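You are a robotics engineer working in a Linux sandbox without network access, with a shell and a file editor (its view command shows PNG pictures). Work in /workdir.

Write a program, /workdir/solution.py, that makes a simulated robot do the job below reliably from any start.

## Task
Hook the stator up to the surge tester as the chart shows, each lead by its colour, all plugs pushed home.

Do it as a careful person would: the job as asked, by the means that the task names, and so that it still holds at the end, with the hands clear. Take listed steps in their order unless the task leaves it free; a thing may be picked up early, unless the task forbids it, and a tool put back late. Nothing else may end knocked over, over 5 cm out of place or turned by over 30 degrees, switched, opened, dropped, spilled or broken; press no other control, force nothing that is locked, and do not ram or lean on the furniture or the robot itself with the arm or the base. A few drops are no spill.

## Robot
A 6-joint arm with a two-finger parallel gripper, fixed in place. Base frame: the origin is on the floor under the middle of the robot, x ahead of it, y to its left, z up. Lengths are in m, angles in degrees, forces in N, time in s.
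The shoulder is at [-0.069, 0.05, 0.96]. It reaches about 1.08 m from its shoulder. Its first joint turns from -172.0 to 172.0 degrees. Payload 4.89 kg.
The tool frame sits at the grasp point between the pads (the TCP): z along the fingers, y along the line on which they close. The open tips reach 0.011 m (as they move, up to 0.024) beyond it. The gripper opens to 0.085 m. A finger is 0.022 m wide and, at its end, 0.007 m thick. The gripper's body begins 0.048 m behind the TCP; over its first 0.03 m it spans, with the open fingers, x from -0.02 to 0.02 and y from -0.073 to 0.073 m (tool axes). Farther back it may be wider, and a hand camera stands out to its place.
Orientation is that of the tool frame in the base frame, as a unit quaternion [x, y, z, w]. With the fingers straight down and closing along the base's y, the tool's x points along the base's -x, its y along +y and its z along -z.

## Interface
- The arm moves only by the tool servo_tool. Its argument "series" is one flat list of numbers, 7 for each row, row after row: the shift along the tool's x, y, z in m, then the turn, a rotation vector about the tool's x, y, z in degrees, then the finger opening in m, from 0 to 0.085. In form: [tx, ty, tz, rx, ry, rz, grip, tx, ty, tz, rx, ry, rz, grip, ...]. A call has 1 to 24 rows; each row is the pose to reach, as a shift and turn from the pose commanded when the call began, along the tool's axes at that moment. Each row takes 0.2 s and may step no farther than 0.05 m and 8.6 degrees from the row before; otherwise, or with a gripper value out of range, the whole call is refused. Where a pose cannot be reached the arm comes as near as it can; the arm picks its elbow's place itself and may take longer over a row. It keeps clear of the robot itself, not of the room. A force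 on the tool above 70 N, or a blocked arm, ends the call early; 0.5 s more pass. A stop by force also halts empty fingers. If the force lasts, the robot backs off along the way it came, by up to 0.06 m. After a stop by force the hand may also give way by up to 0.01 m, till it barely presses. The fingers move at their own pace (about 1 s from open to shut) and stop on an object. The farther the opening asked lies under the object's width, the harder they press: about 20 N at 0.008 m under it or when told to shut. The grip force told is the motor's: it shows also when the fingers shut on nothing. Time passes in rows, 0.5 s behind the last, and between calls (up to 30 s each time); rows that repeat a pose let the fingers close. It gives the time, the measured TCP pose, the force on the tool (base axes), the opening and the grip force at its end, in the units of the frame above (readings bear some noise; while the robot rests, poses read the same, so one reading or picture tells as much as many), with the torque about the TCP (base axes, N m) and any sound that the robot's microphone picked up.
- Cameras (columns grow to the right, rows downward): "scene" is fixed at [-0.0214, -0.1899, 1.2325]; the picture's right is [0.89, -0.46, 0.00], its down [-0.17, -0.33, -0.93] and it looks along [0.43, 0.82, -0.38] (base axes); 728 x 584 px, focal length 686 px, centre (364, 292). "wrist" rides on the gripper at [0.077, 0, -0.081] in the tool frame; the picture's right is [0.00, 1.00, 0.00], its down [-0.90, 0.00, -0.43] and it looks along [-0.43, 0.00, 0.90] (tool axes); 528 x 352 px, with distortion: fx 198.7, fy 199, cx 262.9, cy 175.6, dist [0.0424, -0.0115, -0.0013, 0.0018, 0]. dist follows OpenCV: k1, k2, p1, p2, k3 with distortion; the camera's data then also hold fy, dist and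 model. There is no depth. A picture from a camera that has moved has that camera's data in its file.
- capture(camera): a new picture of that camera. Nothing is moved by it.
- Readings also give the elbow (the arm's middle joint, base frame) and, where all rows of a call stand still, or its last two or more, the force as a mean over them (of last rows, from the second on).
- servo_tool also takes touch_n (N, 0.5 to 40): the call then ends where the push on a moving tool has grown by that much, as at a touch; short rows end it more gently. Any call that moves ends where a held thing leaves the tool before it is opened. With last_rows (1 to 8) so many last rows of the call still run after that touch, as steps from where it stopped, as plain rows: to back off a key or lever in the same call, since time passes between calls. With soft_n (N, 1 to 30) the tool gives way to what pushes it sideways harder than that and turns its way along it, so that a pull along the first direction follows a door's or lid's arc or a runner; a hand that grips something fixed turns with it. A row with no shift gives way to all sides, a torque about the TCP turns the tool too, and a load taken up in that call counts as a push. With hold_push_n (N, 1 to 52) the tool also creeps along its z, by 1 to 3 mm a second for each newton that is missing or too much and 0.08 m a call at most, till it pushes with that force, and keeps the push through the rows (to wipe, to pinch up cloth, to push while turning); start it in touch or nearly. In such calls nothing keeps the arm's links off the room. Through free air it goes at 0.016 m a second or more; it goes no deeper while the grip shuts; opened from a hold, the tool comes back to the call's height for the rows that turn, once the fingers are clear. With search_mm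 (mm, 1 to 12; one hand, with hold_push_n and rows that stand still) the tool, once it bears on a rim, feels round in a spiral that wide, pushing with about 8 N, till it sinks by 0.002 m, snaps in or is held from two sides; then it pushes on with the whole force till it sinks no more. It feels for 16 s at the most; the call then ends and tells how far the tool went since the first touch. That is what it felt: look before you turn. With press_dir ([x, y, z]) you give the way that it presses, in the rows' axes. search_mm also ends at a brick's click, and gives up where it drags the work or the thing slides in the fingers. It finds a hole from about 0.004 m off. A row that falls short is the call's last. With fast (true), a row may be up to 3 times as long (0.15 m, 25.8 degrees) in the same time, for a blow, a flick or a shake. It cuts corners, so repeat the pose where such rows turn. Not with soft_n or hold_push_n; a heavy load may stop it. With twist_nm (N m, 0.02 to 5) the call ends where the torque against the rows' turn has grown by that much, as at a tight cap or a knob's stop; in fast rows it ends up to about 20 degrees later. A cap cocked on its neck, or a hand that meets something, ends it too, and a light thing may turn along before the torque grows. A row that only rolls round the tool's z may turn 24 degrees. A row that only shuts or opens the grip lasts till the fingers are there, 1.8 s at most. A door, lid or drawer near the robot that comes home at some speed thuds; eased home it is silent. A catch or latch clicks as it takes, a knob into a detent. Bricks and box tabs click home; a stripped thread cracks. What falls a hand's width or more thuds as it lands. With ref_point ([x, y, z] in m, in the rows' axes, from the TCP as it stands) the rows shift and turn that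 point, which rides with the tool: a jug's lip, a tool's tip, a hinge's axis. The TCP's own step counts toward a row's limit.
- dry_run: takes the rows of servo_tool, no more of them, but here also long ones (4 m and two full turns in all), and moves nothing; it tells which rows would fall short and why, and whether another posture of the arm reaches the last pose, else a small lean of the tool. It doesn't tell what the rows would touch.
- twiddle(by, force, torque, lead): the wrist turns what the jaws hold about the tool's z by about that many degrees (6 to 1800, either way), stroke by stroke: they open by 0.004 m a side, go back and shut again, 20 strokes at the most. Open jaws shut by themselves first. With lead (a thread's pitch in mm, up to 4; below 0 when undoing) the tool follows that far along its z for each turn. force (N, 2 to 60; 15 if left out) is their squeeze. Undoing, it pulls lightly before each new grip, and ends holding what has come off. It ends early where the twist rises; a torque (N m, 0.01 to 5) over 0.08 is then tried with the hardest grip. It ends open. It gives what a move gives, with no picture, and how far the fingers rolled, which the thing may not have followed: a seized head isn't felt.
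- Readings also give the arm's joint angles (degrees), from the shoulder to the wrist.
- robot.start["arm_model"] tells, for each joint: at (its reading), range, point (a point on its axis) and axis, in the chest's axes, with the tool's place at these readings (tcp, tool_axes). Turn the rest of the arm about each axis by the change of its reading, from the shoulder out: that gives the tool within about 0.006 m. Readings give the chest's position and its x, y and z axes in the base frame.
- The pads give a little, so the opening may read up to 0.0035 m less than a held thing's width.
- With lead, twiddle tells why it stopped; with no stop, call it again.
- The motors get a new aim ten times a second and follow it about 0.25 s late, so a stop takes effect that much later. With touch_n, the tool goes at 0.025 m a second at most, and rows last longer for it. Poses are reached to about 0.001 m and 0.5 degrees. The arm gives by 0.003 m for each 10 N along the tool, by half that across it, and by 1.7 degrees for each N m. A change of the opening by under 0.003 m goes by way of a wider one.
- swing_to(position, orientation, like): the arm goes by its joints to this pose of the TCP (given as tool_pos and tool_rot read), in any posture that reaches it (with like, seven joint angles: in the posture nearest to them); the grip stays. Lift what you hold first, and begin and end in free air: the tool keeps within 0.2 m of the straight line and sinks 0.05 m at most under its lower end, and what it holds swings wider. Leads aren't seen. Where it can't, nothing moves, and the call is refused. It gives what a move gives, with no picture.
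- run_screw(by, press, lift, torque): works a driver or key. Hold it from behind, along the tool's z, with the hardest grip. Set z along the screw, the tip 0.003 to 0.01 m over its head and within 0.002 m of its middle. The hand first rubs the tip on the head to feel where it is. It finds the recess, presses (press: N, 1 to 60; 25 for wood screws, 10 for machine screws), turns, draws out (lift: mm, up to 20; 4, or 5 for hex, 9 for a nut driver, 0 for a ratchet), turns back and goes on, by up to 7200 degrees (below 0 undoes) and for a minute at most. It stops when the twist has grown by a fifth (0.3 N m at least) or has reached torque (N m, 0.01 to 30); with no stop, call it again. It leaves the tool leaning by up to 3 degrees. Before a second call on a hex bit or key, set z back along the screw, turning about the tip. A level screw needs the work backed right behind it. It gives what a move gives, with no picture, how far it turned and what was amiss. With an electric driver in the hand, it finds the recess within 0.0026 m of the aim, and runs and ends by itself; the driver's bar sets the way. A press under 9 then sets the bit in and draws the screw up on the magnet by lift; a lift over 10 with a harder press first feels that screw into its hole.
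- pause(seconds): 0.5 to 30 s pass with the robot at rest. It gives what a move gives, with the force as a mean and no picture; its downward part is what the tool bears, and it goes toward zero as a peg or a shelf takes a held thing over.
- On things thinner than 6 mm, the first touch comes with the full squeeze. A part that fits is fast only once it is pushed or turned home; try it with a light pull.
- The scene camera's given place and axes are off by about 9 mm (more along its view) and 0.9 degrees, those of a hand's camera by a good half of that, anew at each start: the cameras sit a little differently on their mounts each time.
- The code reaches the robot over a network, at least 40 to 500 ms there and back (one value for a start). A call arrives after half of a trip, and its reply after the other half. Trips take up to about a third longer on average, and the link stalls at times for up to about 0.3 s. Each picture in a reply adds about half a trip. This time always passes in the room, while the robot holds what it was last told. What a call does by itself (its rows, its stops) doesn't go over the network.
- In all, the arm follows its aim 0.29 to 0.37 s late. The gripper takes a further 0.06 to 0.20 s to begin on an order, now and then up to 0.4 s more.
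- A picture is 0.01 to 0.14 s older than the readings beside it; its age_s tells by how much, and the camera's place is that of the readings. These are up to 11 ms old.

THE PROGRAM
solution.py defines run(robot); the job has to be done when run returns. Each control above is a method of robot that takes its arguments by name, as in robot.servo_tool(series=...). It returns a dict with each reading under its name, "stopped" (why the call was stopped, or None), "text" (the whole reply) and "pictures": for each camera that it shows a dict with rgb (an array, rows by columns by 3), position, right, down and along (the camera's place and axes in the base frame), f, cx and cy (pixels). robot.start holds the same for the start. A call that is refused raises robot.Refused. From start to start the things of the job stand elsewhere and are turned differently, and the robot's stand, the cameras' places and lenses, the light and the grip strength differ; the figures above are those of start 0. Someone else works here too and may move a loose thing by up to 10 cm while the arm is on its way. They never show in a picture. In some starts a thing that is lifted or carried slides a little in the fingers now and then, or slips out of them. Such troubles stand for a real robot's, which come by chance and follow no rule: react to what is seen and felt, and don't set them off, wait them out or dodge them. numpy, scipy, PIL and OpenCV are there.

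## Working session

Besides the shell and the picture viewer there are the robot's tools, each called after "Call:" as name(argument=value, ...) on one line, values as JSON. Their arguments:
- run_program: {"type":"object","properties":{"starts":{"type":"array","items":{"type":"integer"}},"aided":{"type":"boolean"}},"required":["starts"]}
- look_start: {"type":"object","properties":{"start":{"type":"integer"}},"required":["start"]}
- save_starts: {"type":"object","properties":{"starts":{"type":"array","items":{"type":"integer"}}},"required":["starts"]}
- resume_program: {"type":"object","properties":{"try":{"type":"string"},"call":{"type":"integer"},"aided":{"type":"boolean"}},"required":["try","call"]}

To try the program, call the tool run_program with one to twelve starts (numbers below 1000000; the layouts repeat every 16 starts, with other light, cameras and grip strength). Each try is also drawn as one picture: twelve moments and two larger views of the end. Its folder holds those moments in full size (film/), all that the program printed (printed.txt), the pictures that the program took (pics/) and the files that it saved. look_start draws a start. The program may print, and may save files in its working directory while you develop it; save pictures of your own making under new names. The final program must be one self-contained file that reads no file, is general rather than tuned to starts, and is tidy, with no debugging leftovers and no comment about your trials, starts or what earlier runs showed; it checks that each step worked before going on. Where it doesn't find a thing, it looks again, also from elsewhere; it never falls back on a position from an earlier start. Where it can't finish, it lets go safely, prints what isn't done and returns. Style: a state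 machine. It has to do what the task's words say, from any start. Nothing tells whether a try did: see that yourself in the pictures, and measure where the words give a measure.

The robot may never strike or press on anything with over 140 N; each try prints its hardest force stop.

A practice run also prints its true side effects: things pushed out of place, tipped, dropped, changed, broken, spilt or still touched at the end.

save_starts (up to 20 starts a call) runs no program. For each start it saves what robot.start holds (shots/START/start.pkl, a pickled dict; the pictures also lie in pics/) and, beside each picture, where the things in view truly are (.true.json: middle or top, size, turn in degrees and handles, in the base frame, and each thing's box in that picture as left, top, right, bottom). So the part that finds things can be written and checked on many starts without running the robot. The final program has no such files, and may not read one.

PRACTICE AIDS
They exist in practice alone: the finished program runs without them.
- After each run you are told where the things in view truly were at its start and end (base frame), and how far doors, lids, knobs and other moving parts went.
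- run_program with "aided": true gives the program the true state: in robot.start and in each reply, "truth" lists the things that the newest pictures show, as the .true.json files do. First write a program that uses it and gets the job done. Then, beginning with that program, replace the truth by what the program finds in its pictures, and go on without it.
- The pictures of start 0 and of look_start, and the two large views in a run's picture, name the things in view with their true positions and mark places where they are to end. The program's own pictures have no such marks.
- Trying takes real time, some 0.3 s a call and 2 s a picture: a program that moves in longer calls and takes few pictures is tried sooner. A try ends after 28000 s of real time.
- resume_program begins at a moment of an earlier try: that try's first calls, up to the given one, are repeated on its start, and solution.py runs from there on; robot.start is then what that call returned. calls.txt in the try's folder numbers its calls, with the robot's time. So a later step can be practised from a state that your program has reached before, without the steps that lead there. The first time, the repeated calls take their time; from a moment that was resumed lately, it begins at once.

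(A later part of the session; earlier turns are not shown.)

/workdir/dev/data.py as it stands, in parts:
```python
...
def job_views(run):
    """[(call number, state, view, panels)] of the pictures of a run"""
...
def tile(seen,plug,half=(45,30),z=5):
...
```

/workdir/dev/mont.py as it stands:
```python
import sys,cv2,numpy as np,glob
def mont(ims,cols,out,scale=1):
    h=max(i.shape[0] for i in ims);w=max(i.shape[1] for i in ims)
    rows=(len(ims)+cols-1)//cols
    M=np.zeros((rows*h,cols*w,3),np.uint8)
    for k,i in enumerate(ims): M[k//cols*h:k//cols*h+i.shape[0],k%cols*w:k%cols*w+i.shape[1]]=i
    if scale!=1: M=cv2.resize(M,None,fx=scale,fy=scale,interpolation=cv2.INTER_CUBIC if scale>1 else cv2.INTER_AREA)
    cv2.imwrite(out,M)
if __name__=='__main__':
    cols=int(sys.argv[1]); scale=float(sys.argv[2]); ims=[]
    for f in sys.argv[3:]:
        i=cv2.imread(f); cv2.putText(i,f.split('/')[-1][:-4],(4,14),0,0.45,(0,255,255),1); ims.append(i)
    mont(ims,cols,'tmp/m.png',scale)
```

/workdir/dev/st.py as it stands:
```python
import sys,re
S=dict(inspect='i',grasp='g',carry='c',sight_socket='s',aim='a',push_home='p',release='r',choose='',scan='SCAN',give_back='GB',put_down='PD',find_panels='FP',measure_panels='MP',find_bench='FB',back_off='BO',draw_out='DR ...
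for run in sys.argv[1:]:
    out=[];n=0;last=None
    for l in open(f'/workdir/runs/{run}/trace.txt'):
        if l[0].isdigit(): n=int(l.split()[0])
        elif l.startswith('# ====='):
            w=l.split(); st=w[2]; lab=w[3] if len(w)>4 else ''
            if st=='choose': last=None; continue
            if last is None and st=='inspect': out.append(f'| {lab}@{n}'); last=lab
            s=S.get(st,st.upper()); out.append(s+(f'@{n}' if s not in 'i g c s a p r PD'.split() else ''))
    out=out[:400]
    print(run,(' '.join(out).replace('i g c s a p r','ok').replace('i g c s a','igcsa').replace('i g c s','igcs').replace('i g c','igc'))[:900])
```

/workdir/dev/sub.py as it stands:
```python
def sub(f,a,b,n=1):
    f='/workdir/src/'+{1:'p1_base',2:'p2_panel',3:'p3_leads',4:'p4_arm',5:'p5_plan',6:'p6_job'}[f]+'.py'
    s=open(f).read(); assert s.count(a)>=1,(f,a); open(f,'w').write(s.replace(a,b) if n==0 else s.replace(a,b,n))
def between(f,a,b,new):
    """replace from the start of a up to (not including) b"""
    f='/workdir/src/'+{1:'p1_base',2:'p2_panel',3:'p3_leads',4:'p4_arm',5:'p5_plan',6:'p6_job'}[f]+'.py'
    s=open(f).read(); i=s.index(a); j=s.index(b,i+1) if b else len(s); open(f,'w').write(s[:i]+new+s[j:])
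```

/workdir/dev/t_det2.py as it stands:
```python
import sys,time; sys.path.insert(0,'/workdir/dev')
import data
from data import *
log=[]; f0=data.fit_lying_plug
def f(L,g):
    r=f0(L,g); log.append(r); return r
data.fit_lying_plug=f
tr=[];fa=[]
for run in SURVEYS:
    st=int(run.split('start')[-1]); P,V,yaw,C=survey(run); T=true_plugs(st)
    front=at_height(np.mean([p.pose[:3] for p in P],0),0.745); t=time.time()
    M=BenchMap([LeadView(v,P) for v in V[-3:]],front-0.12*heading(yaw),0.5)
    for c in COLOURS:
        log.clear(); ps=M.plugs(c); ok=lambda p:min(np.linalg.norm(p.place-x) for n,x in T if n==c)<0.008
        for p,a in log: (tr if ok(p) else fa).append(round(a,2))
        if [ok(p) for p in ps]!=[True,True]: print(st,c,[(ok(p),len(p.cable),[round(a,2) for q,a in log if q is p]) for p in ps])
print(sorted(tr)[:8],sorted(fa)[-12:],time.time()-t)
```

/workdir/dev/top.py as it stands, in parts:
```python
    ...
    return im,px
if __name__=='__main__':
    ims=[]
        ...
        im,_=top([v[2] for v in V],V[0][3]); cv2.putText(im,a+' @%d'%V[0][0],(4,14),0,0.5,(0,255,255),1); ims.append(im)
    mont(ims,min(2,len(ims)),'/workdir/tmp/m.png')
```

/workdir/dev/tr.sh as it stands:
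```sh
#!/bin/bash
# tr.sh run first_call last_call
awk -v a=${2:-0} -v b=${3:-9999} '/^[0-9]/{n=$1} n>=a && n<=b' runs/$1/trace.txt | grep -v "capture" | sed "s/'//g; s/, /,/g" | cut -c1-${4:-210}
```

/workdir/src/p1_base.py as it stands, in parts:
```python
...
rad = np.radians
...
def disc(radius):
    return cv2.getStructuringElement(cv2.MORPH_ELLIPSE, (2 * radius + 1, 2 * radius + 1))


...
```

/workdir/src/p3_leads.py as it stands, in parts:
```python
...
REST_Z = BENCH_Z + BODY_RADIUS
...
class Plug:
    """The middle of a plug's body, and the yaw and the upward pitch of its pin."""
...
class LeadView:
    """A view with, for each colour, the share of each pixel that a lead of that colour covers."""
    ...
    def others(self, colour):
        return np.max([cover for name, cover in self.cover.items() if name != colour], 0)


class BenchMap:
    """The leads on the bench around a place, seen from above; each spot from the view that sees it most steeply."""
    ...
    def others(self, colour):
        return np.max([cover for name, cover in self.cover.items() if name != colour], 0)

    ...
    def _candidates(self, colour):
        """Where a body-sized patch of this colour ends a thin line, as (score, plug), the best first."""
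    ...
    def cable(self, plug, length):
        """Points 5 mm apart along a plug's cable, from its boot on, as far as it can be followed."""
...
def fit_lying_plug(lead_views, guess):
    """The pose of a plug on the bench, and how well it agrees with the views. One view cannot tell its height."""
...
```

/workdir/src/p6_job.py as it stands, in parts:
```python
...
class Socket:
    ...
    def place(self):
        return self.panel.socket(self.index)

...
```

Call:
run_program(starts=[48,51,52,53,54,55,56,63])

```text
start 48: the program ran to its end; ended at 809 s after 369 calls; force stops 0; side effects: none; picture: runs/020_start48/film.png
truly, at the start (base frame, m): red test lead middle [0.297, 0.558, 0.743]; red test plug middle [0.296, 0.816, 0.746], turned 3.0 degrees; red test plug middle [0.298, 0.3, 0.746], turned 7.0 degrees; yellow test lead middle [0.374, 0.655, 0.743]; yellow test plug middle [0.395, 0.909, 0.746], turned -7.0 degrees; yellow test plug middle [0.358, 0.4, 0.746], turned 170.0 degrees; blue test lead middle [0.266, 0.575, 0.743]; blue test plug middle [0.262, 0.833, 0.746], turned 3.0 degrees; blue test plug middle [0.269, 0.317, 0.746], turned 172.0 degrees; black test lead middle [0.449, 0.467, 0.743]; black test plug middle [0.423, 0.723, 0.746], turned 8.0 degrees; black test plug middle [0.474, 0.21, 0.746], turned 172.0 degrees; green test lead middle [0.366, 0.652, 0.744]; green test plug middle [0.439, 0.898, 0.746], turned 167.0 degrees; green test plug middle [0.318, 0.401, 0.746], turned -3.0 degrees; small rotor middle [0.41, 0.125, 0.807], turned -90.0 degrees
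truly, at the end (base frame, m): red test lead middle [0.358, 0.581, 0.76]; red test plug middle [0.466, 0.758, 0.78], turned -90.0 degrees; red test plug middle [0.453, 0.415, 0.78], turned -105.0 degrees; yellow test lead middle [0.383, 0.531, 0.762]; yellow test plug middle [0.465, 0.718, 0.78], turned -85.0 degrees; yellow test plug middle [0.465, 0.336, 0.78], turned -83.0 degrees; blue test lead middle [0.328, 0.574, 0.758]; blue test plug middle [0.465, 0.678, 0.78], turned -91.0 degrees; blue test plug middle [0.443, 0.494, 0.78], turned 125.0 degrees; black test lead middle [0.345, 0.495, 0.756]; black test plug middle [0.465, 0.638, 0.78], turned -90.0 degrees; black test plug middle [0.46, 0.375, 0.78], turned 110.0 degrees; green test lead middle [0.33, 0.55, 0.761]; green test plug middle [0.465, 0.598, 0.78], turned 87.0 degrees; green test plug middle [0.448, 0.454, 0.78], turned -83.0 degrees; stator contact block middle [0.56, 0.43, 0.831], turned -82.0 degrees
All ten plugs are home.
10 seated; {'scan': 1, 'inspect': 12, 'draw_out': 1, 'back_off': 1, 'give_back': 1, 'put_down': 1, 'check': 1} pushes 11 last finish

start 51: the program ran to its end; ended at 877 s after 379 calls; force stops 0; side effects: none; picture: runs/020_start51/film.png
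truly, at the start (base frame, m): red test lead middle [0.396, 0.66, 0.743]; red test plug middle [0.412, 0.917, 0.746], turned 2.0 degrees; red test plug middle [0.377, 0.402, 0.746], turned 23.0 degrees; yellow test lead middle [0.467, 0.572, 0.743]; yellow test plug middle [0.471, 0.83, 0.746], turned 1.0 degrees; yellow test plug middle [0.462, 0.314, 0.746], turned 176.0 degrees; blue test lead middle [0.341, 0.521, 0.743]; blue test plug middle [0.342, 0.779, 0.746], turned 2.0 degrees; blue test plug middle [0.338, 0.263, 0.746], turned 172.0 degrees; black test lead middle [0.511, 0.504, 0.743]; black test plug middle [0.498, 0.762, 0.746], turned 4.0 degrees; black test plug middle [0.522, 0.247, 0.746], turned 170.0 degrees; green test lead middle [0.406, 0.579, 0.743]; green test plug middle [0.338, 0.822, 0.746], turned 31.0 degrees; green test plug middle [0.423, 0.323, 0.746], turned -179.0 degrees; small rotor middle [0.51, 0.125, 0.807], turned -90.0 degrees
truly, at the end (base frame, m): red test lead middle [0.463, 0.612, 0.763]; red test plug middle [0.555, 0.749, 0.78], turned -95.0 degrees; red test plug middle [0.564, 0.428, 0.78], turned 78.0 degrees; yellow test lead middle [0.452, 0.536, 0.756]; yellow test plug middle [0.553, 0.709, 0.78], turned -82.0 degrees; yellow test plug middle [0.547, 0.35, 0.78], turned -104.0 degrees; blue test lead middle [0.433, 0.591, 0.762]; blue test plug middle [0.552, 0.669, 0.78], turned -92.0 degrees; blue test plug middle [0.58, 0.506, 0.78], turned -102.0 degrees; black test lead middle [0.451, 0.49, 0.755]; black test plug middle [0.549, 0.629, 0.78], turned 59.0 degrees; black test plug middle [0.555, 0.388, 0.78], turned -102.0 degrees; green test lead middle [0.445, 0.557, 0.76]; green test plug middle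 [0.547, 0.589, 0.78], turned -96.0 degrees; green test plug middle [0.572, 0.467, 0.78], turned 78.0 degrees; stator contact block middle [0.668, 0.406, 0.831], turned -102.0 degrees
All ten plugs are home.
10 seated; {'scan': 4, 'inspect': 16, 'postpone': 1, 'check': 2} pushes 10 last finish

start 52: the program ran to its end; ended at 1023 s after 403 calls; force stops 0; side effects: none; picture: runs/020_start52/film.png
truly, at the start (base frame, m): red test lead middle [0.551, -0.289, 0.743]; red test plug middle [0.552, -0.031, 0.746], turned 2.0 degrees; red test plug middle [0.548, -0.547, 0.746], turned 9.0 degrees; yellow test lead middle [0.653, -0.179, 0.743]; yellow test plug middle [0.631, 0.078, 0.746], turned 5.0 degrees; yellow test plug middle [0.669, -0.437, 0.746], turned 177.0 degrees; blue test lead middle [0.58, -0.387, 0.744]; blue test plug middle [0.517, -0.137, 0.746], turned 13.0 degrees; blue test plug middle [0.641, -0.638, 0.746], turned -167.0 degrees; black test lead middle [0.698, -0.346, 0.743]; black test plug middle [0.661, -0.091, 0.746], turned 10.0 degrees; black test plug middle [0.733, -0.602, 0.746], turned 174.0 degrees; green test lead middle [0.635, -0.277, 0.743]; green test plug middle [0.591, -0.022, 0.746], turned 13.0 degrees; green test plug middle [0.68, -0.531, 0.746], turned 128.0 degrees
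truly, at the end (base frame, m): red test lead middle [0.637, -0.237, 0.763]; red test plug middle [0.756, -0.08, 0.78], turned -93.0 degrees; red test plug middle [0.74, -0.407, 0.78], turned 84.0 degrees; yellow test lead middle [0.642, -0.297, 0.756]; yellow test plug middle [0.754, -0.12, 0.78], turned -92.0 degrees; yellow test plug middle [0.726, -0.486, 0.78], turned -102.0 degrees; blue test lead middle [0.626, -0.261, 0.757]; blue test plug middle [0.752, -0.16, 0.78], turned -92.0 degrees; blue test plug middle [0.754, -0.329, 0.78], turned -104.0 degrees; black test lead middle [0.632, -0.328, 0.754]; black test plug middle [0.75, -0.2, 0.78], turned -92.0 degrees; black test plug middle [0.732, -0.447, 0.78], turned -104.0 degrees; green test lead middle [0.624, -0.28, 0.758]; green test plug middle [0.747, -0.24, 0.78], turned -96.0 degrees; green test plug middle [0.746, -0.368, 0.78], turned -107.0 degrees; stator contact block middle [0.846, -0.427, 0.831], turned -100.0 degrees
All ten plugs are home.
10 seated; {'scan': 1, 'inspect': 14, 'tow': 1, 'back_off': 1, 'give_back': 1, 'put_down': 1, 'check': 1} pushes 11 last finish

start 53: the program ran to its end; ended at 1110 s after 525 calls; force stops 0; side effects: none; picture: runs/020_start53/film.png
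truly, at the start (base frame, m): red test lead middle [0.344, -0.526, 0.744]; red test plug middle [0.513, -0.333, 0.746], turned -40.0 degrees; red test plug middle [0.17, -0.713, 0.747], turned 160.0 degrees; yellow test lead middle [0.466, -0.561, 0.743]; yellow test plug middle [0.647, -0.381, 0.746], turned -41.0 degrees; yellow test plug middle [0.281, -0.733, 0.747], turned -63.0 degrees; blue test lead middle [0.29, -0.589, 0.744]; blue test plug middle [0.477, -0.413, 0.746], turned 136.0 degrees; blue test plug middle [0.107, -0.769, 0.746], turned -42.0 degrees; black test lead middle [0.358, -0.741, 0.743]; black test plug middle [0.544, -0.562, 0.746], turned -44.0 degrees; black test plug middle [0.173, -0.921, 0.746], turned 130.0 degrees; green test lead middle [0.396, -0.61, 0.744]; green test plug middle [0.609, -0.471, 0.746], turned -71.0 degrees; green test plug middle [0.197, -0.772, 0.746], turned 126.0 degrees
truly, at the end (base frame, m): red test lead middle [0.365, -0.623, 0.758]; red test plug middle [0.562, -0.575, 0.78], turned 57.0 degrees; red test plug middle [0.313, -0.782, 0.78], turned 48.0 degrees; yellow test lead middle [0.329, -0.66, 0.756]; yellow test plug middle [0.541, -0.609, 0.78], turned -119.0 degrees; yellow test plug middle [0.258, -0.84, 0.78], turned 51.0 degrees; blue test lead middle [0.335, -0.617, 0.76]; blue test plug middle [0.52, -0.643, 0.78], turned -86.0 degrees; blue test plug middle [0.367, -0.723, 0.78], turned 51.0 degrees; black test lead middle [0.302, -0.699, 0.756]; black test plug middle [0.498, -0.676, 0.78], turned 70.0 degrees; black test plug middle [0.278, -0.797, 0.751], turned 112.0 degrees; green test lead middle [0.352, -0.632, 0.757]; green test plug middle [0.478, -0.711, 0.78], turned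 -120.0 degrees; green test plug middle [0.34, -0.753, 0.78], turned -133.0 degrees; stator contact block middle [0.391, -0.855, 0.831], turned -133.0 degrees
Not done: black plug in TH
9 seated; {'scan': 10, 'inspect': 30, 'draw_out': 1, 'postpone': 2, 'put_down': 1, 'tow': 1, 'check': 2} pushes 9 last finish

start 54: the program ran to its end; ended at 839 s after 411 calls; force stops 0; side effects: none; picture: runs/020_start54/film.png
truly, at the start (base frame, m): red test lead middle [0.368, 0.535, 0.743]; red test plug middle [0.38, 0.794, 0.746], turned -3.0 degrees; red test plug middle [0.358, 0.277, 0.746], turned 12.0 degrees; yellow test lead middle [0.369, 0.553, 0.744]; yellow test plug middle [0.327, 0.805, 0.746], turned -173.0 degrees; yellow test plug middle [0.401, 0.3, 0.746], turned 7.0 degrees; blue test lead middle [0.318, 0.472, 0.743]; blue test plug middle [0.323, 0.729, 0.746], turned 4.0 degrees; blue test plug middle [0.304, 0.214, 0.746], turned 175.0 degrees; black test lead middle [0.455, 0.51, 0.743]; black test plug middle [0.426, 0.766, 0.746], turned 9.0 degrees; black test plug middle [0.483, 0.253, 0.746], turned 173.0 degrees; green test lead middle [0.41, 0.405, 0.743]; green test plug middle [0.433, 0.66, 0.746], turned -15.0 degrees; green test plug middle [0.42, 0.148, 0.746], turned 156.0 degrees; surge tester middle [0.589, 0.568, 0.803], turned -88.0 degrees
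truly, at the end (base frame, m): red test lead middle [0.404, 0.485, 0.762]; red test plug middle [0.488, 0.644, 0.78], turned 93.0 degrees; red test plug middle [0.532, 0.318, 0.78], turned 81.0 degrees; yellow test lead middle [0.409, 0.421, 0.762]; yellow test plug middle [0.49, 0.604, 0.78], turned -86.0 degrees; yellow test plug middle [0.52, 0.239, 0.78], turned 88.0 degrees; blue test lead middle [0.386, 0.473, 0.762]; blue test plug middle [0.492, 0.564, 0.78], turned -87.0 degrees; blue test plug middle [0.544, 0.397, 0.78], turned -102.0 degrees; black test lead middle [0.406, 0.43, 0.756]; black test plug middle [0.494, 0.524, 0.78], turned -89.0 degrees; black test plug middle [0.526, 0.278, 0.78], turned 92.0 degrees; green test lead middle [0.411, 0.373, 0.765]; green test plug middle [0.495, 0.484, 0.78], turned -86.0 degrees; green test plug middle [0.538, 0.358, 0.78], turned -109.0 degrees; stator contact block middle [0.638, 0.303, 0.831], turned -98.0 degrees
All ten plugs are home.
10 seated; {'scan': 1, 'inspect': 14, 'back_off': 3, 'give_back': 1, 'put_down': 1, 'check': 1} pushes 13 last finish

start 55: the program ran to its end; ended at 849 s after 416 calls; force stops 0; side effects: none; picture: runs/020_start55/film.png
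truly, at the start (base frame, m): red test lead middle [0.308, 0.47, 0.743]; red test plug middle [0.295, 0.728, 0.746], turned 6.0 degrees; red test plug middle [0.321, 0.212, 0.746], turned 9.0 degrees; yellow test lead middle [0.44, 0.678, 0.743]; yellow test plug middle [0.451, 0.935, 0.746], turned 0.0 degrees; yellow test plug middle [0.428, 0.42, 0.746], turned 173.0 degrees; blue test lead middle [0.251, 0.585, 0.743]; blue test plug middle [0.26, 0.843, 0.746], turned 0.0 degrees; blue test plug middle [0.241, 0.327, 0.746], turned 169.0 degrees; black test lead middle [0.383, 0.548, 0.743]; black test plug middle [0.398, 0.806, 0.746], turned -3.0 degrees; black test plug middle [0.366, 0.29, 0.746], turned 168.0 degrees; green test lead middle [0.415, 0.503, 0.743]; green test plug middle [0.405, 0.759, 0.746], turned 11.0 degrees; green test plug middle [0.401, 0.245, 0.746], turned 116.0 degrees; small rotor middle [0.41, 0.125, 0.807], turned -90.0 degrees
truly, at the end (base frame, m): red test lead middle [0.355, 0.566, 0.758]; red test plug middle [0.469, 0.726, 0.78], turned -79.0 degrees; red test plug middle [0.471, 0.415, 0.78], turned 86.0 degrees; yellow test lead middle [0.362, 0.51, 0.758]; yellow test plug middle [0.474, 0.686, 0.78], turned -80.0 degrees; yellow test plug middle [0.458, 0.336, 0.78], turned 87.0 degrees; blue test lead middle [0.349, 0.571, 0.761]; blue test plug middle [0.481, 0.647, 0.78], turned -84.0 degrees; blue test plug middle [0.483, 0.494, 0.78], turned 87.0 degrees; black test lead middle [0.37, 0.501, 0.759]; black test plug middle [0.488, 0.607, 0.78], turned -81.0 degrees; black test plug middle [0.464, 0.375, 0.78], turned -98.0 degrees; green test lead middle [0.353, 0.525, 0.762]; green test plug middle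 [0.494, 0.568, 0.78], turned -82.0 degrees; green test plug middle [0.477, 0.454, 0.78], turned -96.0 degrees; stator contact block middle [0.576, 0.399, 0.831], turned -99.0 degrees
All ten plugs are home.
10 seated; {'scan': 3, 'inspect': 18, 'draw_out': 2, 'give_back': 1, 'put_down': 1, 'check': 1} pushes 10 last finish

start 56: the program ran to its end; ended at 801 s after 343 calls; force stops 0; side effects: none; picture: runs/020_start56/film.png
truly, at the start (base frame, m): red test lead middle [0.361, 0.415, 0.743]; red test plug middle [0.336, 0.672, 0.746], turned 8.0 degrees; red test plug middle [0.384, 0.158, 0.746], turned 12.0 degrees; yellow test lead middle [0.448, 0.416, 0.744]; yellow test plug middle [0.424, 0.669, 0.747], turned 175.0 degrees; yellow test plug middle [0.475, 0.162, 0.746], turned 6.0 degrees; blue test lead middle [0.304, 0.539, 0.743]; blue test plug middle [0.301, 0.797, 0.746], turned 3.0 degrees; blue test plug middle [0.305, 0.281, 0.746], turned 172.0 degrees; black test lead middle [0.458, 0.552, 0.743]; black test plug middle [0.45, 0.81, 0.746], turned 0.0 degrees; black test plug middle [0.485, 0.297, 0.747], turned -158.0 degrees; green test lead middle [0.406, 0.459, 0.743]; green test plug middle [0.379, 0.716, 0.746], turned 8.0 degrees; green test plug middle [0.432, 0.202, 0.746], turned 174.0 degrees; stator contact block middle [0.597, 0.367, 0.831], turned -89.0 degrees
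truly, at the end (base frame, m): red test lead middle [0.385, 0.503, 0.758]; red test plug middle [0.484, 0.693, 0.78], turned -74.0 degrees; red test plug middle [0.49, 0.366, 0.78], turned 94.0 degrees; yellow test lead middle [0.397, 0.457, 0.757]; yellow test plug middle [0.494, 0.655, 0.78], turned -74.0 degrees; yellow test plug middle [0.491, 0.286, 0.78], turned -91.0 degrees; blue test lead middle [0.366, 0.529, 0.758]; blue test plug middle [0.505, 0.616, 0.78], turned -21.0 degrees; blue test plug middle [0.489, 0.446, 0.78], turned -98.0 degrees; black test lead middle [0.402, 0.465, 0.756]; black test plug middle [0.515, 0.578, 0.78], turned -76.0 degrees; black test plug middle [0.491, 0.326, 0.78], turned -91.0 degrees; green test lead middle [0.402, 0.464, 0.76]; green test plug middle [0.525, 0.539, 0.78], turned -76.0 degrees; green test plug middle [0.49, 0.406, 0.78], turned 88.0 degrees; stator contact block middle [0.597, 0.367, 0.831], turned -89.0 degrees
All ten plugs are home.
10 seated; {'scan': 1, 'inspect': 12, 'draw_out': 1, 'check': 1} pushes 10 last finish

start 63: the program ran to its end; ended at 771 s after 349 calls; force stops 0; side effects: none; picture: runs/020_start63/film.png
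truly, at the start (base frame, m): red test lead middle [0.296, 0.58, 0.743]; red test plug middle [0.295, 0.838, 0.746], turned 3.0 degrees; red test plug middle [0.295, 0.322, 0.746], turned 7.0 degrees; yellow test lead middle [0.387, 0.663, 0.743]; yellow test plug middle [0.402, 0.921, 0.746], turned -1.0 degrees; yellow test plug middle [0.369, 0.406, 0.746], turned 174.0 degrees; blue test lead middle [0.247, 0.583, 0.743]; blue test plug middle [0.243, 0.841, 0.746], turned 3.0 degrees; blue test plug middle [0.249, 0.325, 0.746], turned 172.0 degrees; black test lead middle [0.403, 0.571, 0.743]; black test plug middle [0.411, 0.829, 0.746], turned 3.0 degrees; black test plug middle [0.395, 0.314, 0.746], turned 20.0 degrees; green test lead middle [0.326, 0.664, 0.743]; green test plug middle [0.314, 0.922, 0.746], turned 4.0 degrees; green test plug middle [0.337, 0.406, 0.746], turned 171.0 degrees
truly, at the end (base frame, m): red test lead middle [0.353, 0.663, 0.758]; red test plug middle [0.468, 0.828, 0.78], turned -83.0 degrees; red test plug middle [0.453, 0.49, 0.78], turned 77.0 degrees; yellow test lead middle [0.353, 0.612, 0.758]; yellow test plug middle [0.467, 0.788, 0.78], turned -89.0 degrees; yellow test plug middle [0.428, 0.414, 0.78], turned 75.0 degrees; blue test lead middle [0.34, 0.676, 0.76]; blue test plug middle [0.466, 0.748, 0.78], turned -91.0 degrees; blue test plug middle [0.475, 0.566, 0.78], turned -104.0 degrees; black test lead middle [0.37, 0.573, 0.755]; black test plug middle [0.466, 0.708, 0.78], turned -90.0 degrees; black test plug middle [0.44, 0.452, 0.78], turned 78.0 degrees; green test lead middle [0.333, 0.619, 0.758]; green test plug middle [0.465, 0.668, 0.78], turned -89.0 degrees; green test plug middle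 [0.465, 0.528, 0.78], turned 109.0 degrees; stator contact block middle [0.555, 0.458, 0.831], turned -107.0 degrees
All ten plugs are home.
10 seated; {'scan': 1, 'inspect': 13, 'draw_out': 1, 'check': 1} pushes 10 last finish
```

```bash
cd /workdir; cp solution.py tmp/sol_020.py; for r in 48 51 52 53 54 55 56 63; do python3 dev/st.py 020_start$r; done; for r in 48 51 52 53 54 55 56 63; do awk '/===== check/{c++} c==1' runs/020_start$r/trace.txt | grep -E "fit_seated|is_in_place|judge" | head -22| python3 -c "
import sys,re
o=[]
for l in sys.stdin:
    if 'fit_seated' in l: a=l.split('[')[1].strip(']\n').split(', '); o.append('%s%.1f/%.1f'%(a[0][:3],float(a[1])*1000,float(a[2])))
    elif 'judge' in l: o[-1]+='R' if 'True' in l else ''
    else: o.append(l.split()[-1])
print(' '.join(o))"; done
```

```text
020_start48 FB@0 FP@0 MP@3 SCAN@17 | TH@23 ok | SENSE@53 i DRAW@57 ok | EARTH@98 ok | B@128 ok | V@158 ok | FRAME@184 igcsa p BO@206 c s a GB@211 PD ok | U@248 ok | A@276 ok | W@304 ok | C@334 ok CHECK@362 FINISH@368
020_start51 FB@0 FP@0 MP@3 SCAN@16 | SENSE@22 ok | TH@50 i i SCAN@62 | TH@69 i i SCAN@79 | TH@86 i POST@89 | B@89 ok | V@120 ok | A@150 ok | EARTH@180 ok | FRAME@209 ok | U@238 ok | W@267 ok | C@297 i ok CHECK@329 SCAN@335 | TH@342 ok CHECK@370 FINISH@378
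020_start52 FB@0 FP@0 MP@3 SCAN@17 | TH@23 ok | FRAME@49 ok | V@77 i g TOW@92 ok | SENSE@141 ok | W@169 ok | B@199 i ok | EARTH@235 ok | U@264 igcsa p BO@288 c s a GB@293 PD ok | A@328 ok | C@357 i ok CHECK@396 FINISH@402
020_start53 FB@0 FP@0 MP@3 SCAN@19 | TH@25 i i SCAN@34 | TH@41 i i SCAN@52 | SENSE@59 i DRAW@62 i ok | TH@105 i POST@109 | V@109 i g PD ok | EARTH@157 ok | FRAME@186 i g TOW@201 i ok | B@246 i SCAN@254 | W@261 ok | B@287 ok | A@316 ok | U@344 ok | C@373 ok CHECK@401 SCAN@407 | TH@413 i i SCAN@423 | TH@430 i i SCAN@439 | TH@446 i POST@449 CHECK@449 SCAN@457 | TH@464 i i SCAN@476 | TH@483 i i SCAN@494 | TH@501 igcsa FINISH@522
020_start54 FB@0 FP@0 MP@3 SCAN@17 | TH@23 ok | EARTH@53 igcsa p BO@82 c s a p r | SENSE@100 i ok | A@133 ok | V@162 igcsa p BO@190 c s a p BO@204 GB@205 PD ok | FRAME@241 i ok | B@275 i ok | W@314 ok | C@341 ok | U@371 ok CHECK@402 FINISH@410
020_start55 FB@0 FP@0 MP@3 SCAN@17 | V@23 ok | EARTH@51 i ok | FRAME@88 i ok | B@121 i SCAN@130 | B@137 i DRAW@140 i i DRAW@163 ok | SENSE@204 ok | TH@231 i ok | U@263 ok | A@294 ok | W@323 ok | C@353 igcs GB@368 PD FP@373 SCAN@375 | C@381 ok CHECK@409 FINISH@415
020_start56 FB@0 FP@0 MP@3 SCAN@18 | TH@24 i DRAW@27 ok | V@69 ok | FRAME@98 ok | SENSE@129 i ok | B@165 ok | U@190 ok | EARTH@218 ok | A@246 ok | C@275 ok | W@304 ok CHECK@334 FINISH@342
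020_start63 FB@0 FP@0 MP@3 SCAN@16 | TH@22 i ok | SENSE@55 i DRAW@59 ok | V@99 ok | B@129 i ok | FRAME@167 ok | U@196 ok | EARTH@225 ok | A@255 ok | C@283 ok | W@310 ok CHECK@340 FINISH@348
True red-0.7/1.0 yel-0.4/1.0 blu0.3/1.0 bla-0.8/1.0 gre-0.6/1.0 True red0.9/1.0 yel-0.5/0.8 blu0.3/1.0 bla0.8/0.6 gre0.7/1.0
True red-1.1/1.0 yel-0.8/1.0 blu-0.2/1.0 bla-0.8/1.0 gre-0.7/1.0 True red-0.6/1.0 yel-0.9/1.0 blu-0.4/1.0 bla9.5/0.2R gre-0.6/1.0
True red-1.3/1.0 yel-1.1/1.0 blu-0.5/1.0 bla-0.8/1.0 gre-0.8/1.0 True red0.0/1.0 yel0.3/0.8 blu0.7/1.0 bla1.9/0.6 gre1.1/1.0
True red-0.5/1.0 yel0.1/1.0 blu0.3/1.0 bla-0.8/1.0 gre-0.4/1.0 True red-0.4/1.0 yel0.1/1.0 blu-0.0/1.0 bla10.4/0.2R gre-0.2/1.0
True red-1.6/1.0 yel-1.2/1.0 blu-0.7/1.0 bla-1.5/1.0 gre-1.8/1.0 True red-0.9/1.0 yel-0.4/1.0 blu-0.3/1.0 bla0.9/0.6 gre-0.7/0.9
True red-0.3/1.0 yel1.0/1.0 blu0.7/1.0 bla-0.8/1.0 gre-0.2/1.0 True red0.1/1.0 yel-0.9/1.0 blu-0.1/1.0 bla0.9/0.6 gre0.1/1.0
True red-0.8/1.0 yel-0.5/1.0 blu0.1/1.0 bla-1.4/1.0 gre-1.2/1.0 True red-0.3/1.0 yel-0.6/0.8 blu0.2/1.0 bla1.0/0.6 gre-0.5/1.0
True red-0.9/1.0 yel-0.8/1.0 blu0.0/1.0 bla-1.9/1.0 gre-0.6/1.0 True red0.2/1.0 yel-0.8/1.0 blu0.7/1.0 bla0.8/0.7 gre-0.1/1.0
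```

View /workdir/runs/020_start53/film.png

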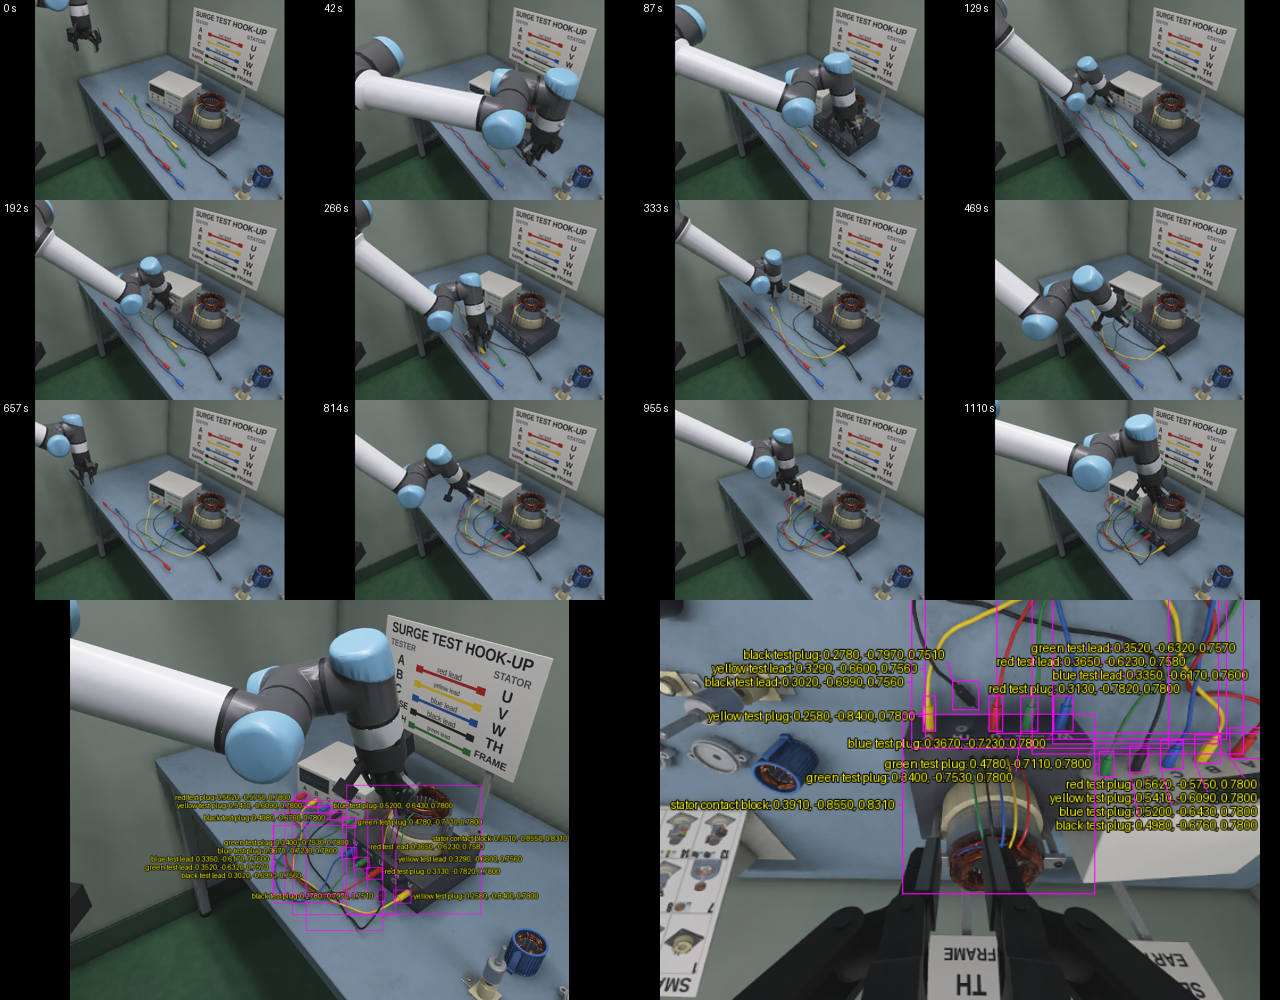

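```bash
cd /workdir; cat > dev/insp.py <<'E'
from data import *
def views_at(run,ns):
    return [v for v in job_views('/workdir/runs/'+run) if v[0] in ns]
if __name__=='__main__':
    ims=[]
    for a in sys.argv[1:]:
        run,lo,hi=a.split(':')
        for n,st,v,P in views_at(run,range(int(lo),int(hi)+1)):
            s=LeadView(v,P); im=np.clip(v.rgb*130/np.median(v.rgb[s.open]),0,255)[...,::-1].astype(np.uint8).copy()
            im[cv2.morphologyEx(s.open.astype(np.uint8),cv2.MORPH_GRADIENT,disc(1))>0]=(255,0,255)
            cv2.putText(im,f'{run} {n} {st}',(4,14),0,0.5,(0,255,255),1); ims.append(im)
    mont(ims,min(3,len(ims)),'/workdir/tmp/m.png')
E
dev/py dev/insp.py 020_start51:50:62 020_start53:25:34 020_start53:246:254; dev/tr.sh 020_start51 50 62 150 | grep "#"
```

```text
# ===== choose SENSE black cpu8
# ===== inspect TH black cpu8
# loose_plugs -> []
# loose_plugs -> [black@[0.5241,0.2535,0.7465] y268.4 p-0.0 c69]
# replace_plug -> black@[0.5241,0.2535,0.7465] y268.4 p-0.0 c69
# ===== inspect TH black cpu9
# loose_plugs -> []
# ===== scan TH black cpu9
```

View /workdir/tmp/m.png

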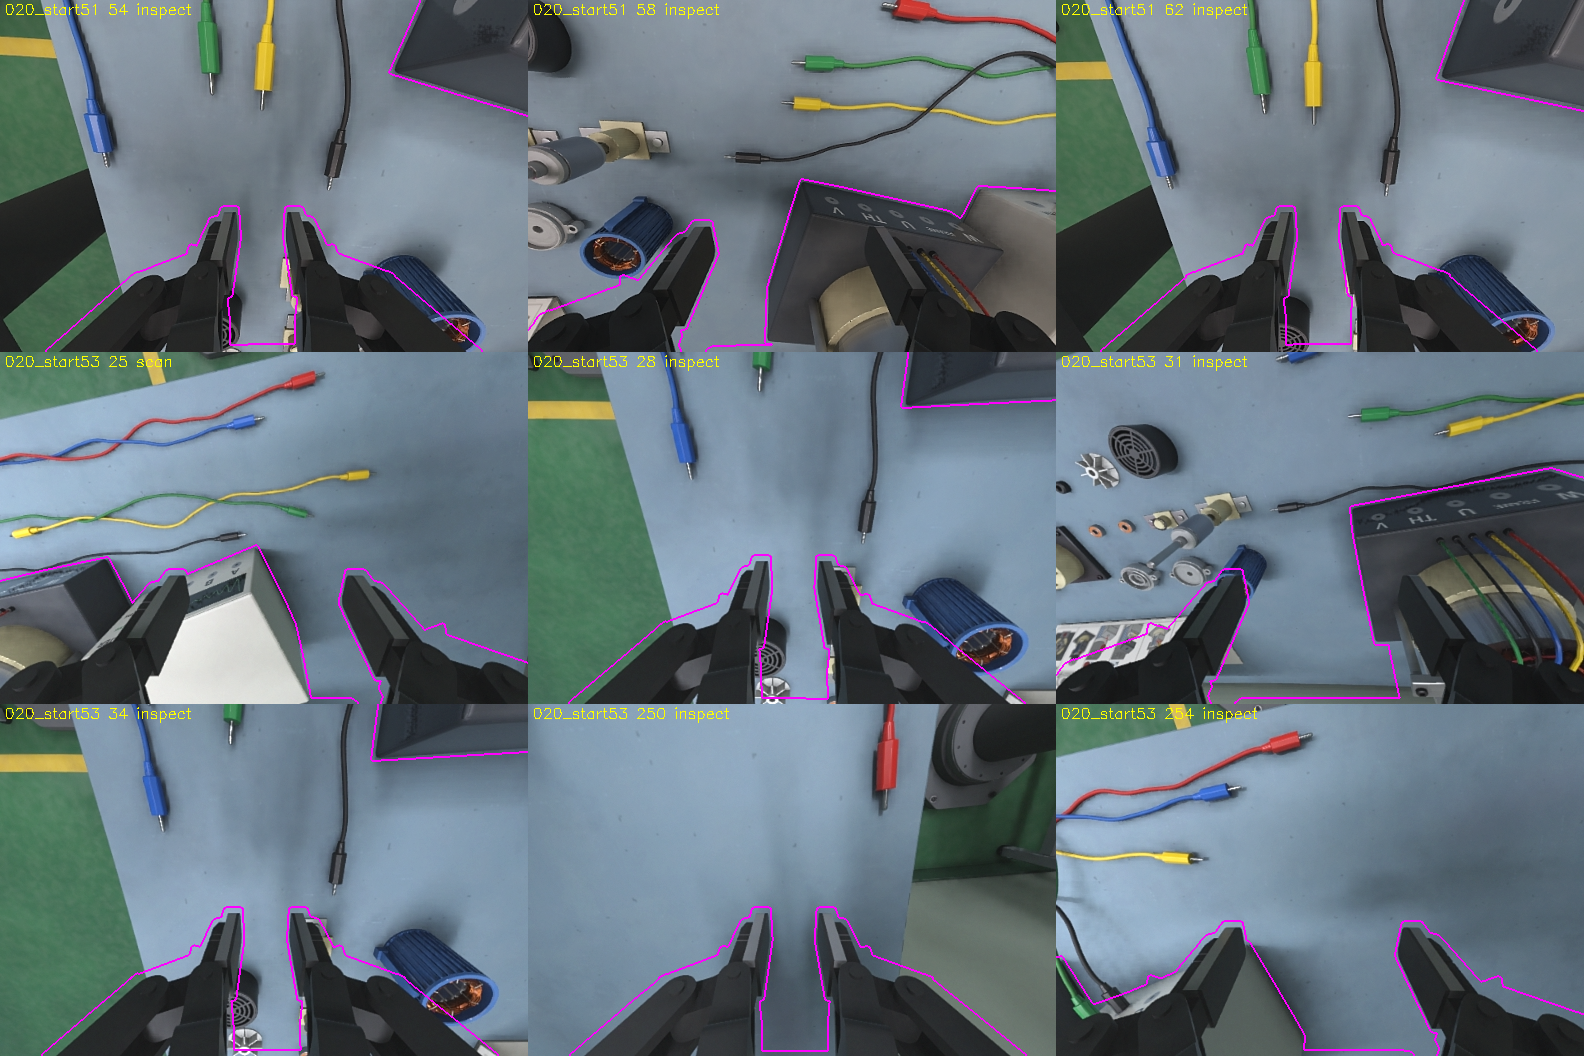

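```bash
cd /workdir; cat > tmp/a.py <<'E'
from insp import *
ims=[]
for run,n,pl in (('020_start51',54,(0.5241,0.2535)),('020_start53',28,(0.1775,-0.9165))):
    _,st,v,P=views_at(run,[n])[0]; s=LeadView(v,P); M=BenchMap([s],np.r_[pl,0.74],0.2)
    for sc,g in M._candidates('black')[:8]:
        p,a=fit_lying_plug([s],g); print(run,round(sc,2),np.round(g.place[:2]-pl,3),len(M.cable(g,0.06)),round(a,2),np.round(p.place-g.place,3))
    ims.append(cv2.resize(np.dstack([M.cover['black'],M.others('black'),M.cover['black']])[120:280,120:280]*255,None,fx=3,fy=3).astype(np.uint8))
    ims.append(tile(s,Plug('black',np.r_[pl,REST_Z],0),(40,30),3))
mont(ims,4,'tmp/m.png')
E
dev/py tmp/a.py
```

```text
020_start51 1.33 [-0.081 -0.187] 5 0.64 [ 0.     0.004 -0.   ]
020_start53 0.83 [-0.161 -0.043] 8 0.65 [-0.003 -0.005 -0.   ]
```

View /workdir/tmp/m.png

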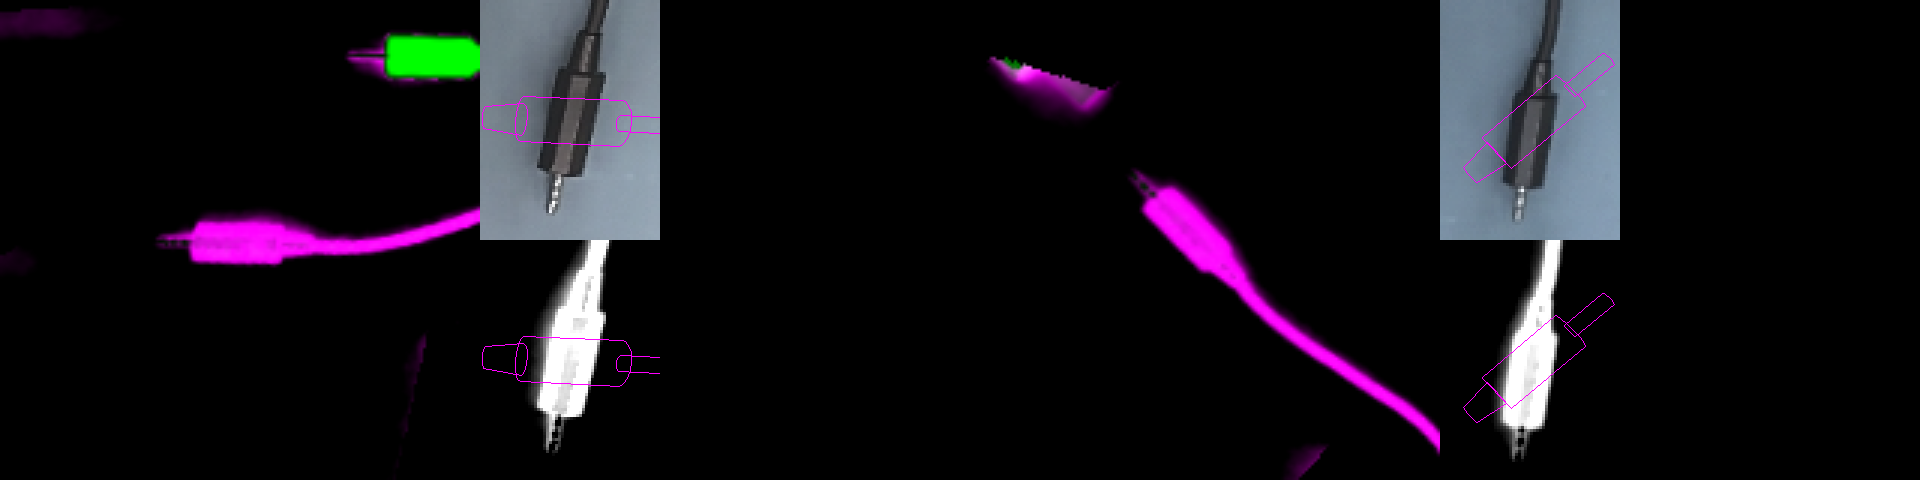

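```bash
cd /workdir; dev/py - <<'E'
from sub import *
between(3,'        thick = cv2.filter2D(cover','        yaws = rad(np.arange(0, 360','''        thick, wide = (cv2.filter2D(cover, -1, disc(radius) / disc(radius).sum()) for radius in (5, 14))
        contrast = thick - 0.3 * wide
        peaks = np.argwhere((contrast == cv2.dilate(contrast, disc(9))) & (thick > 0.55) & (wide < 0.85))
        peaks = peaks[np.argsort(-contrast[tuple(peaks.T)])[:60]]
''')
E
dev/py tmp/a.py; dev/py dev/t_det2.py;  for a in "48 195 211" "52 278 293" "54 72 100" "54 180 205"; do set -- $a; echo "--- $1"; dev/tr.sh 020_start$1 $2 $3 260 | grep -E "refit|press|search|roll_at|heard|BO" | sed 's/{hold_push.*\]} p/SEARCH p/' | cut -c1-230; done
```

```text
020_start51 1.45 [0.    0.001] 13 0.99 [-0.    -0.001  0.   ]
020_start51 1.27 [-0.08  -0.188] 5 0.64 [-0.001  0.005 -0.   ]
020_start51 1.23 [-0.079 -0.165] 3 0.44 [ 0.001 -0.005  0.   ]
020_start51 0.96 [-0.013  0.085] 13 0.33 [-0.005  0.004 -0.   ]
020_start51 0.9 [0.002 0.052] 7 0.26 [ 0.002 -0.005 -0.   ]
020_start53 1.44 [-0.002 -0.003] 13 1.0 [-0.002 -0.001 -0.   ]
020_start53 1.01 [-0.192 -0.077] 11 0.67 [ 0.007  0.005 -0.   ]
020_start53 0.85 [0.031 0.027] 10 0.26 [-0.    -0.002  0.   ]
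020_start53 0.85 [-0.157 -0.036] 9 0.63 [-0.006 -0.011  0.   ]
35 black [(np.True_, 90, [1.0]), (np.True_, 90, [0.98]), (np.False_, 10, [0.69])]
39 black [(np.True_, 90, [0.98]), (np.True_, 90, [0.9]), (np.False_, 10, [0.91])]
44 black [(np.True_, 90, [1.0]), (np.True_, 51, [1.0]), (np.False_, 49, [0.95]), (np.False_, 13, [0.9]), (np.False_, 9, [0.74])]
[0.9, 0.92, 0.92, 0.93, 0.94, 0.94, 0.94, 0.95] [0.74, 0.74, 0.76, 0.78, 0.8, 0.82, 0.87, 0.9, 0.91, 0.93, 0.93, 0.95] 2.6557061672210693
--- 48
# refit -> [hold[-0.4,0.0,25.7] y-0.0 t20.0,hold[-1.7,0.5,24.6] y0.3 t18.4,1.0]
# roll_at -> 0.0
204 t455.1 r5 SEARCH p[0.4255,0.4537,0.8082] F[-7.6,-1.0,-0.3] w0.0129 g21.1 {the tool went since the first touch: [0.0013,0.0033,0.0044]}
# press -> [False,hold[-0.4,0.5,25.7] y-0.0 t20.0,hold[-10.7,-2.3,34.4] y-0.3 t19.5]
# refit -> [hold[-0.4,0.5,25.7] y-0.0 t20.0,hold[-2.1,0.5,24.5] y0.3 t8.4,1.0]
# roll_at -> None
--- 52
# refit -> [hold[-2.4,0.0,23.4] y0.0 t20.2,hold[-1.5,-2.7,24.0] y-0.2 t24.4,1.0]
# roll_at -> 0.0
286 t731.5 r5 SEARCH p[0.7159,-0.4001,0.8046] F[-7.7,1.5,-0.4] w0.0129 g20.8 {the tool went since the first touch: [0.002,0.0028,0.0044]}
# press -> [False,hold[-1.5,-2.7,24.0] y-0.2 t24.4,hold[-10.9,-4.1,34.3] y-0.3 t24.2]
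# refit -> [hold[-1.5,-2.7,24.0] y-0.2 t24.4,hold[-2.5,-2.5,22.0] y0.4 t12.2,1.0]
# roll_at -> None
--- 54
# refit -> [hold[0.2,0.0,25.8] y-0.0 t19.8,hold[-0.9,1.1,27.2] y4.5 t24.1,1.0]
# roll_at -> 0.0
78 t152.7 r5 SEARCH p[0.4784,0.4873,0.8018] F[-7.6,-0.1,-0.4] w0.0129 g38.8 {stopped: stopped in row 5: it sank and bears again,or is held from t,the tool went since the first touch: [0.008,0.0047,-0.0021]}
# press -> [False,hold[-0.9,1.1,27.2] y4.5 t24.1,hold[-5.2,-1.7,25.4] y4.2 t22.0]
# refit -> [hold[-0.9,1.1,27.2] y4.5 t24.1,hold[-0.7,-0.5,27.6] y-0.8 t23.3,1.0]
# roll_at -> 0.0
93 t182.7 r5 SEARCH p[0.4808,0.4839,0.804] F[-6.0,-0.2,-0.3] w0.0129 g39.1 {stopped: stopped in row 5: it sank and bears again,or is held from t,the tool went since the first touch: [0.0094,0.0009,-0.0008]}
96 t187.5 r4  p[0.4856,0.4842,0.8039] F[-9.8,-0.2,1.0] w0.0129 g38.9 {heard: snap}
# press -> [True,hold[-0.7,-0.5,27.6] y-0.8 t23.3,hold[0.9,-0.4,24.9] y-1.2 t21.6]
--- 54
# refit -> [hold[-1.0,0.0,25.0] y-0.0 t20.8,hold[-1.6,-0.9,25.3] y-2.9 t27.9,0.8065]
# roll_at -> 0.0
187 t380.6 r5 SEARCH p[0.5031,0.2407,0.8036] F[-5.8,0.7,-0.4] w0.0129 g39.1 {stopped: stopped in row 5: it sank and bears again,or is held from t,the tool went since the first touch: [0.0073,-0.0015,0.0011]}
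# press -> [False,hold[-1.6,-0.9,25.3] y-2.9 t27.9,hold[-3.6,-0.2,27.7] y-2.9 t26.0]
# refit -> [hold[-1.6,-0.9,25.3] y-2.9 t27.9,hold[-1.4,-1.9,26.0] y-4.7 t30.6,0.7241]
# roll_at -> 0.0
201 t407.0 r5 SEARCH p[0.5034,0.2402,0.8034] F[-4.8,-0.6,1.3] w0.0129 g38.9 {stopped: stopped in row 5: it sank and bears again,or is held from t,the tool went since the first touch: [0.0074,-0.0017,0.0013]}
# press -> [False,hold[-1.6,-1.9,25.3] y-2.9 t27.9,hold[-3.4,0.2,27.1] y-3.0 t26.9]
```

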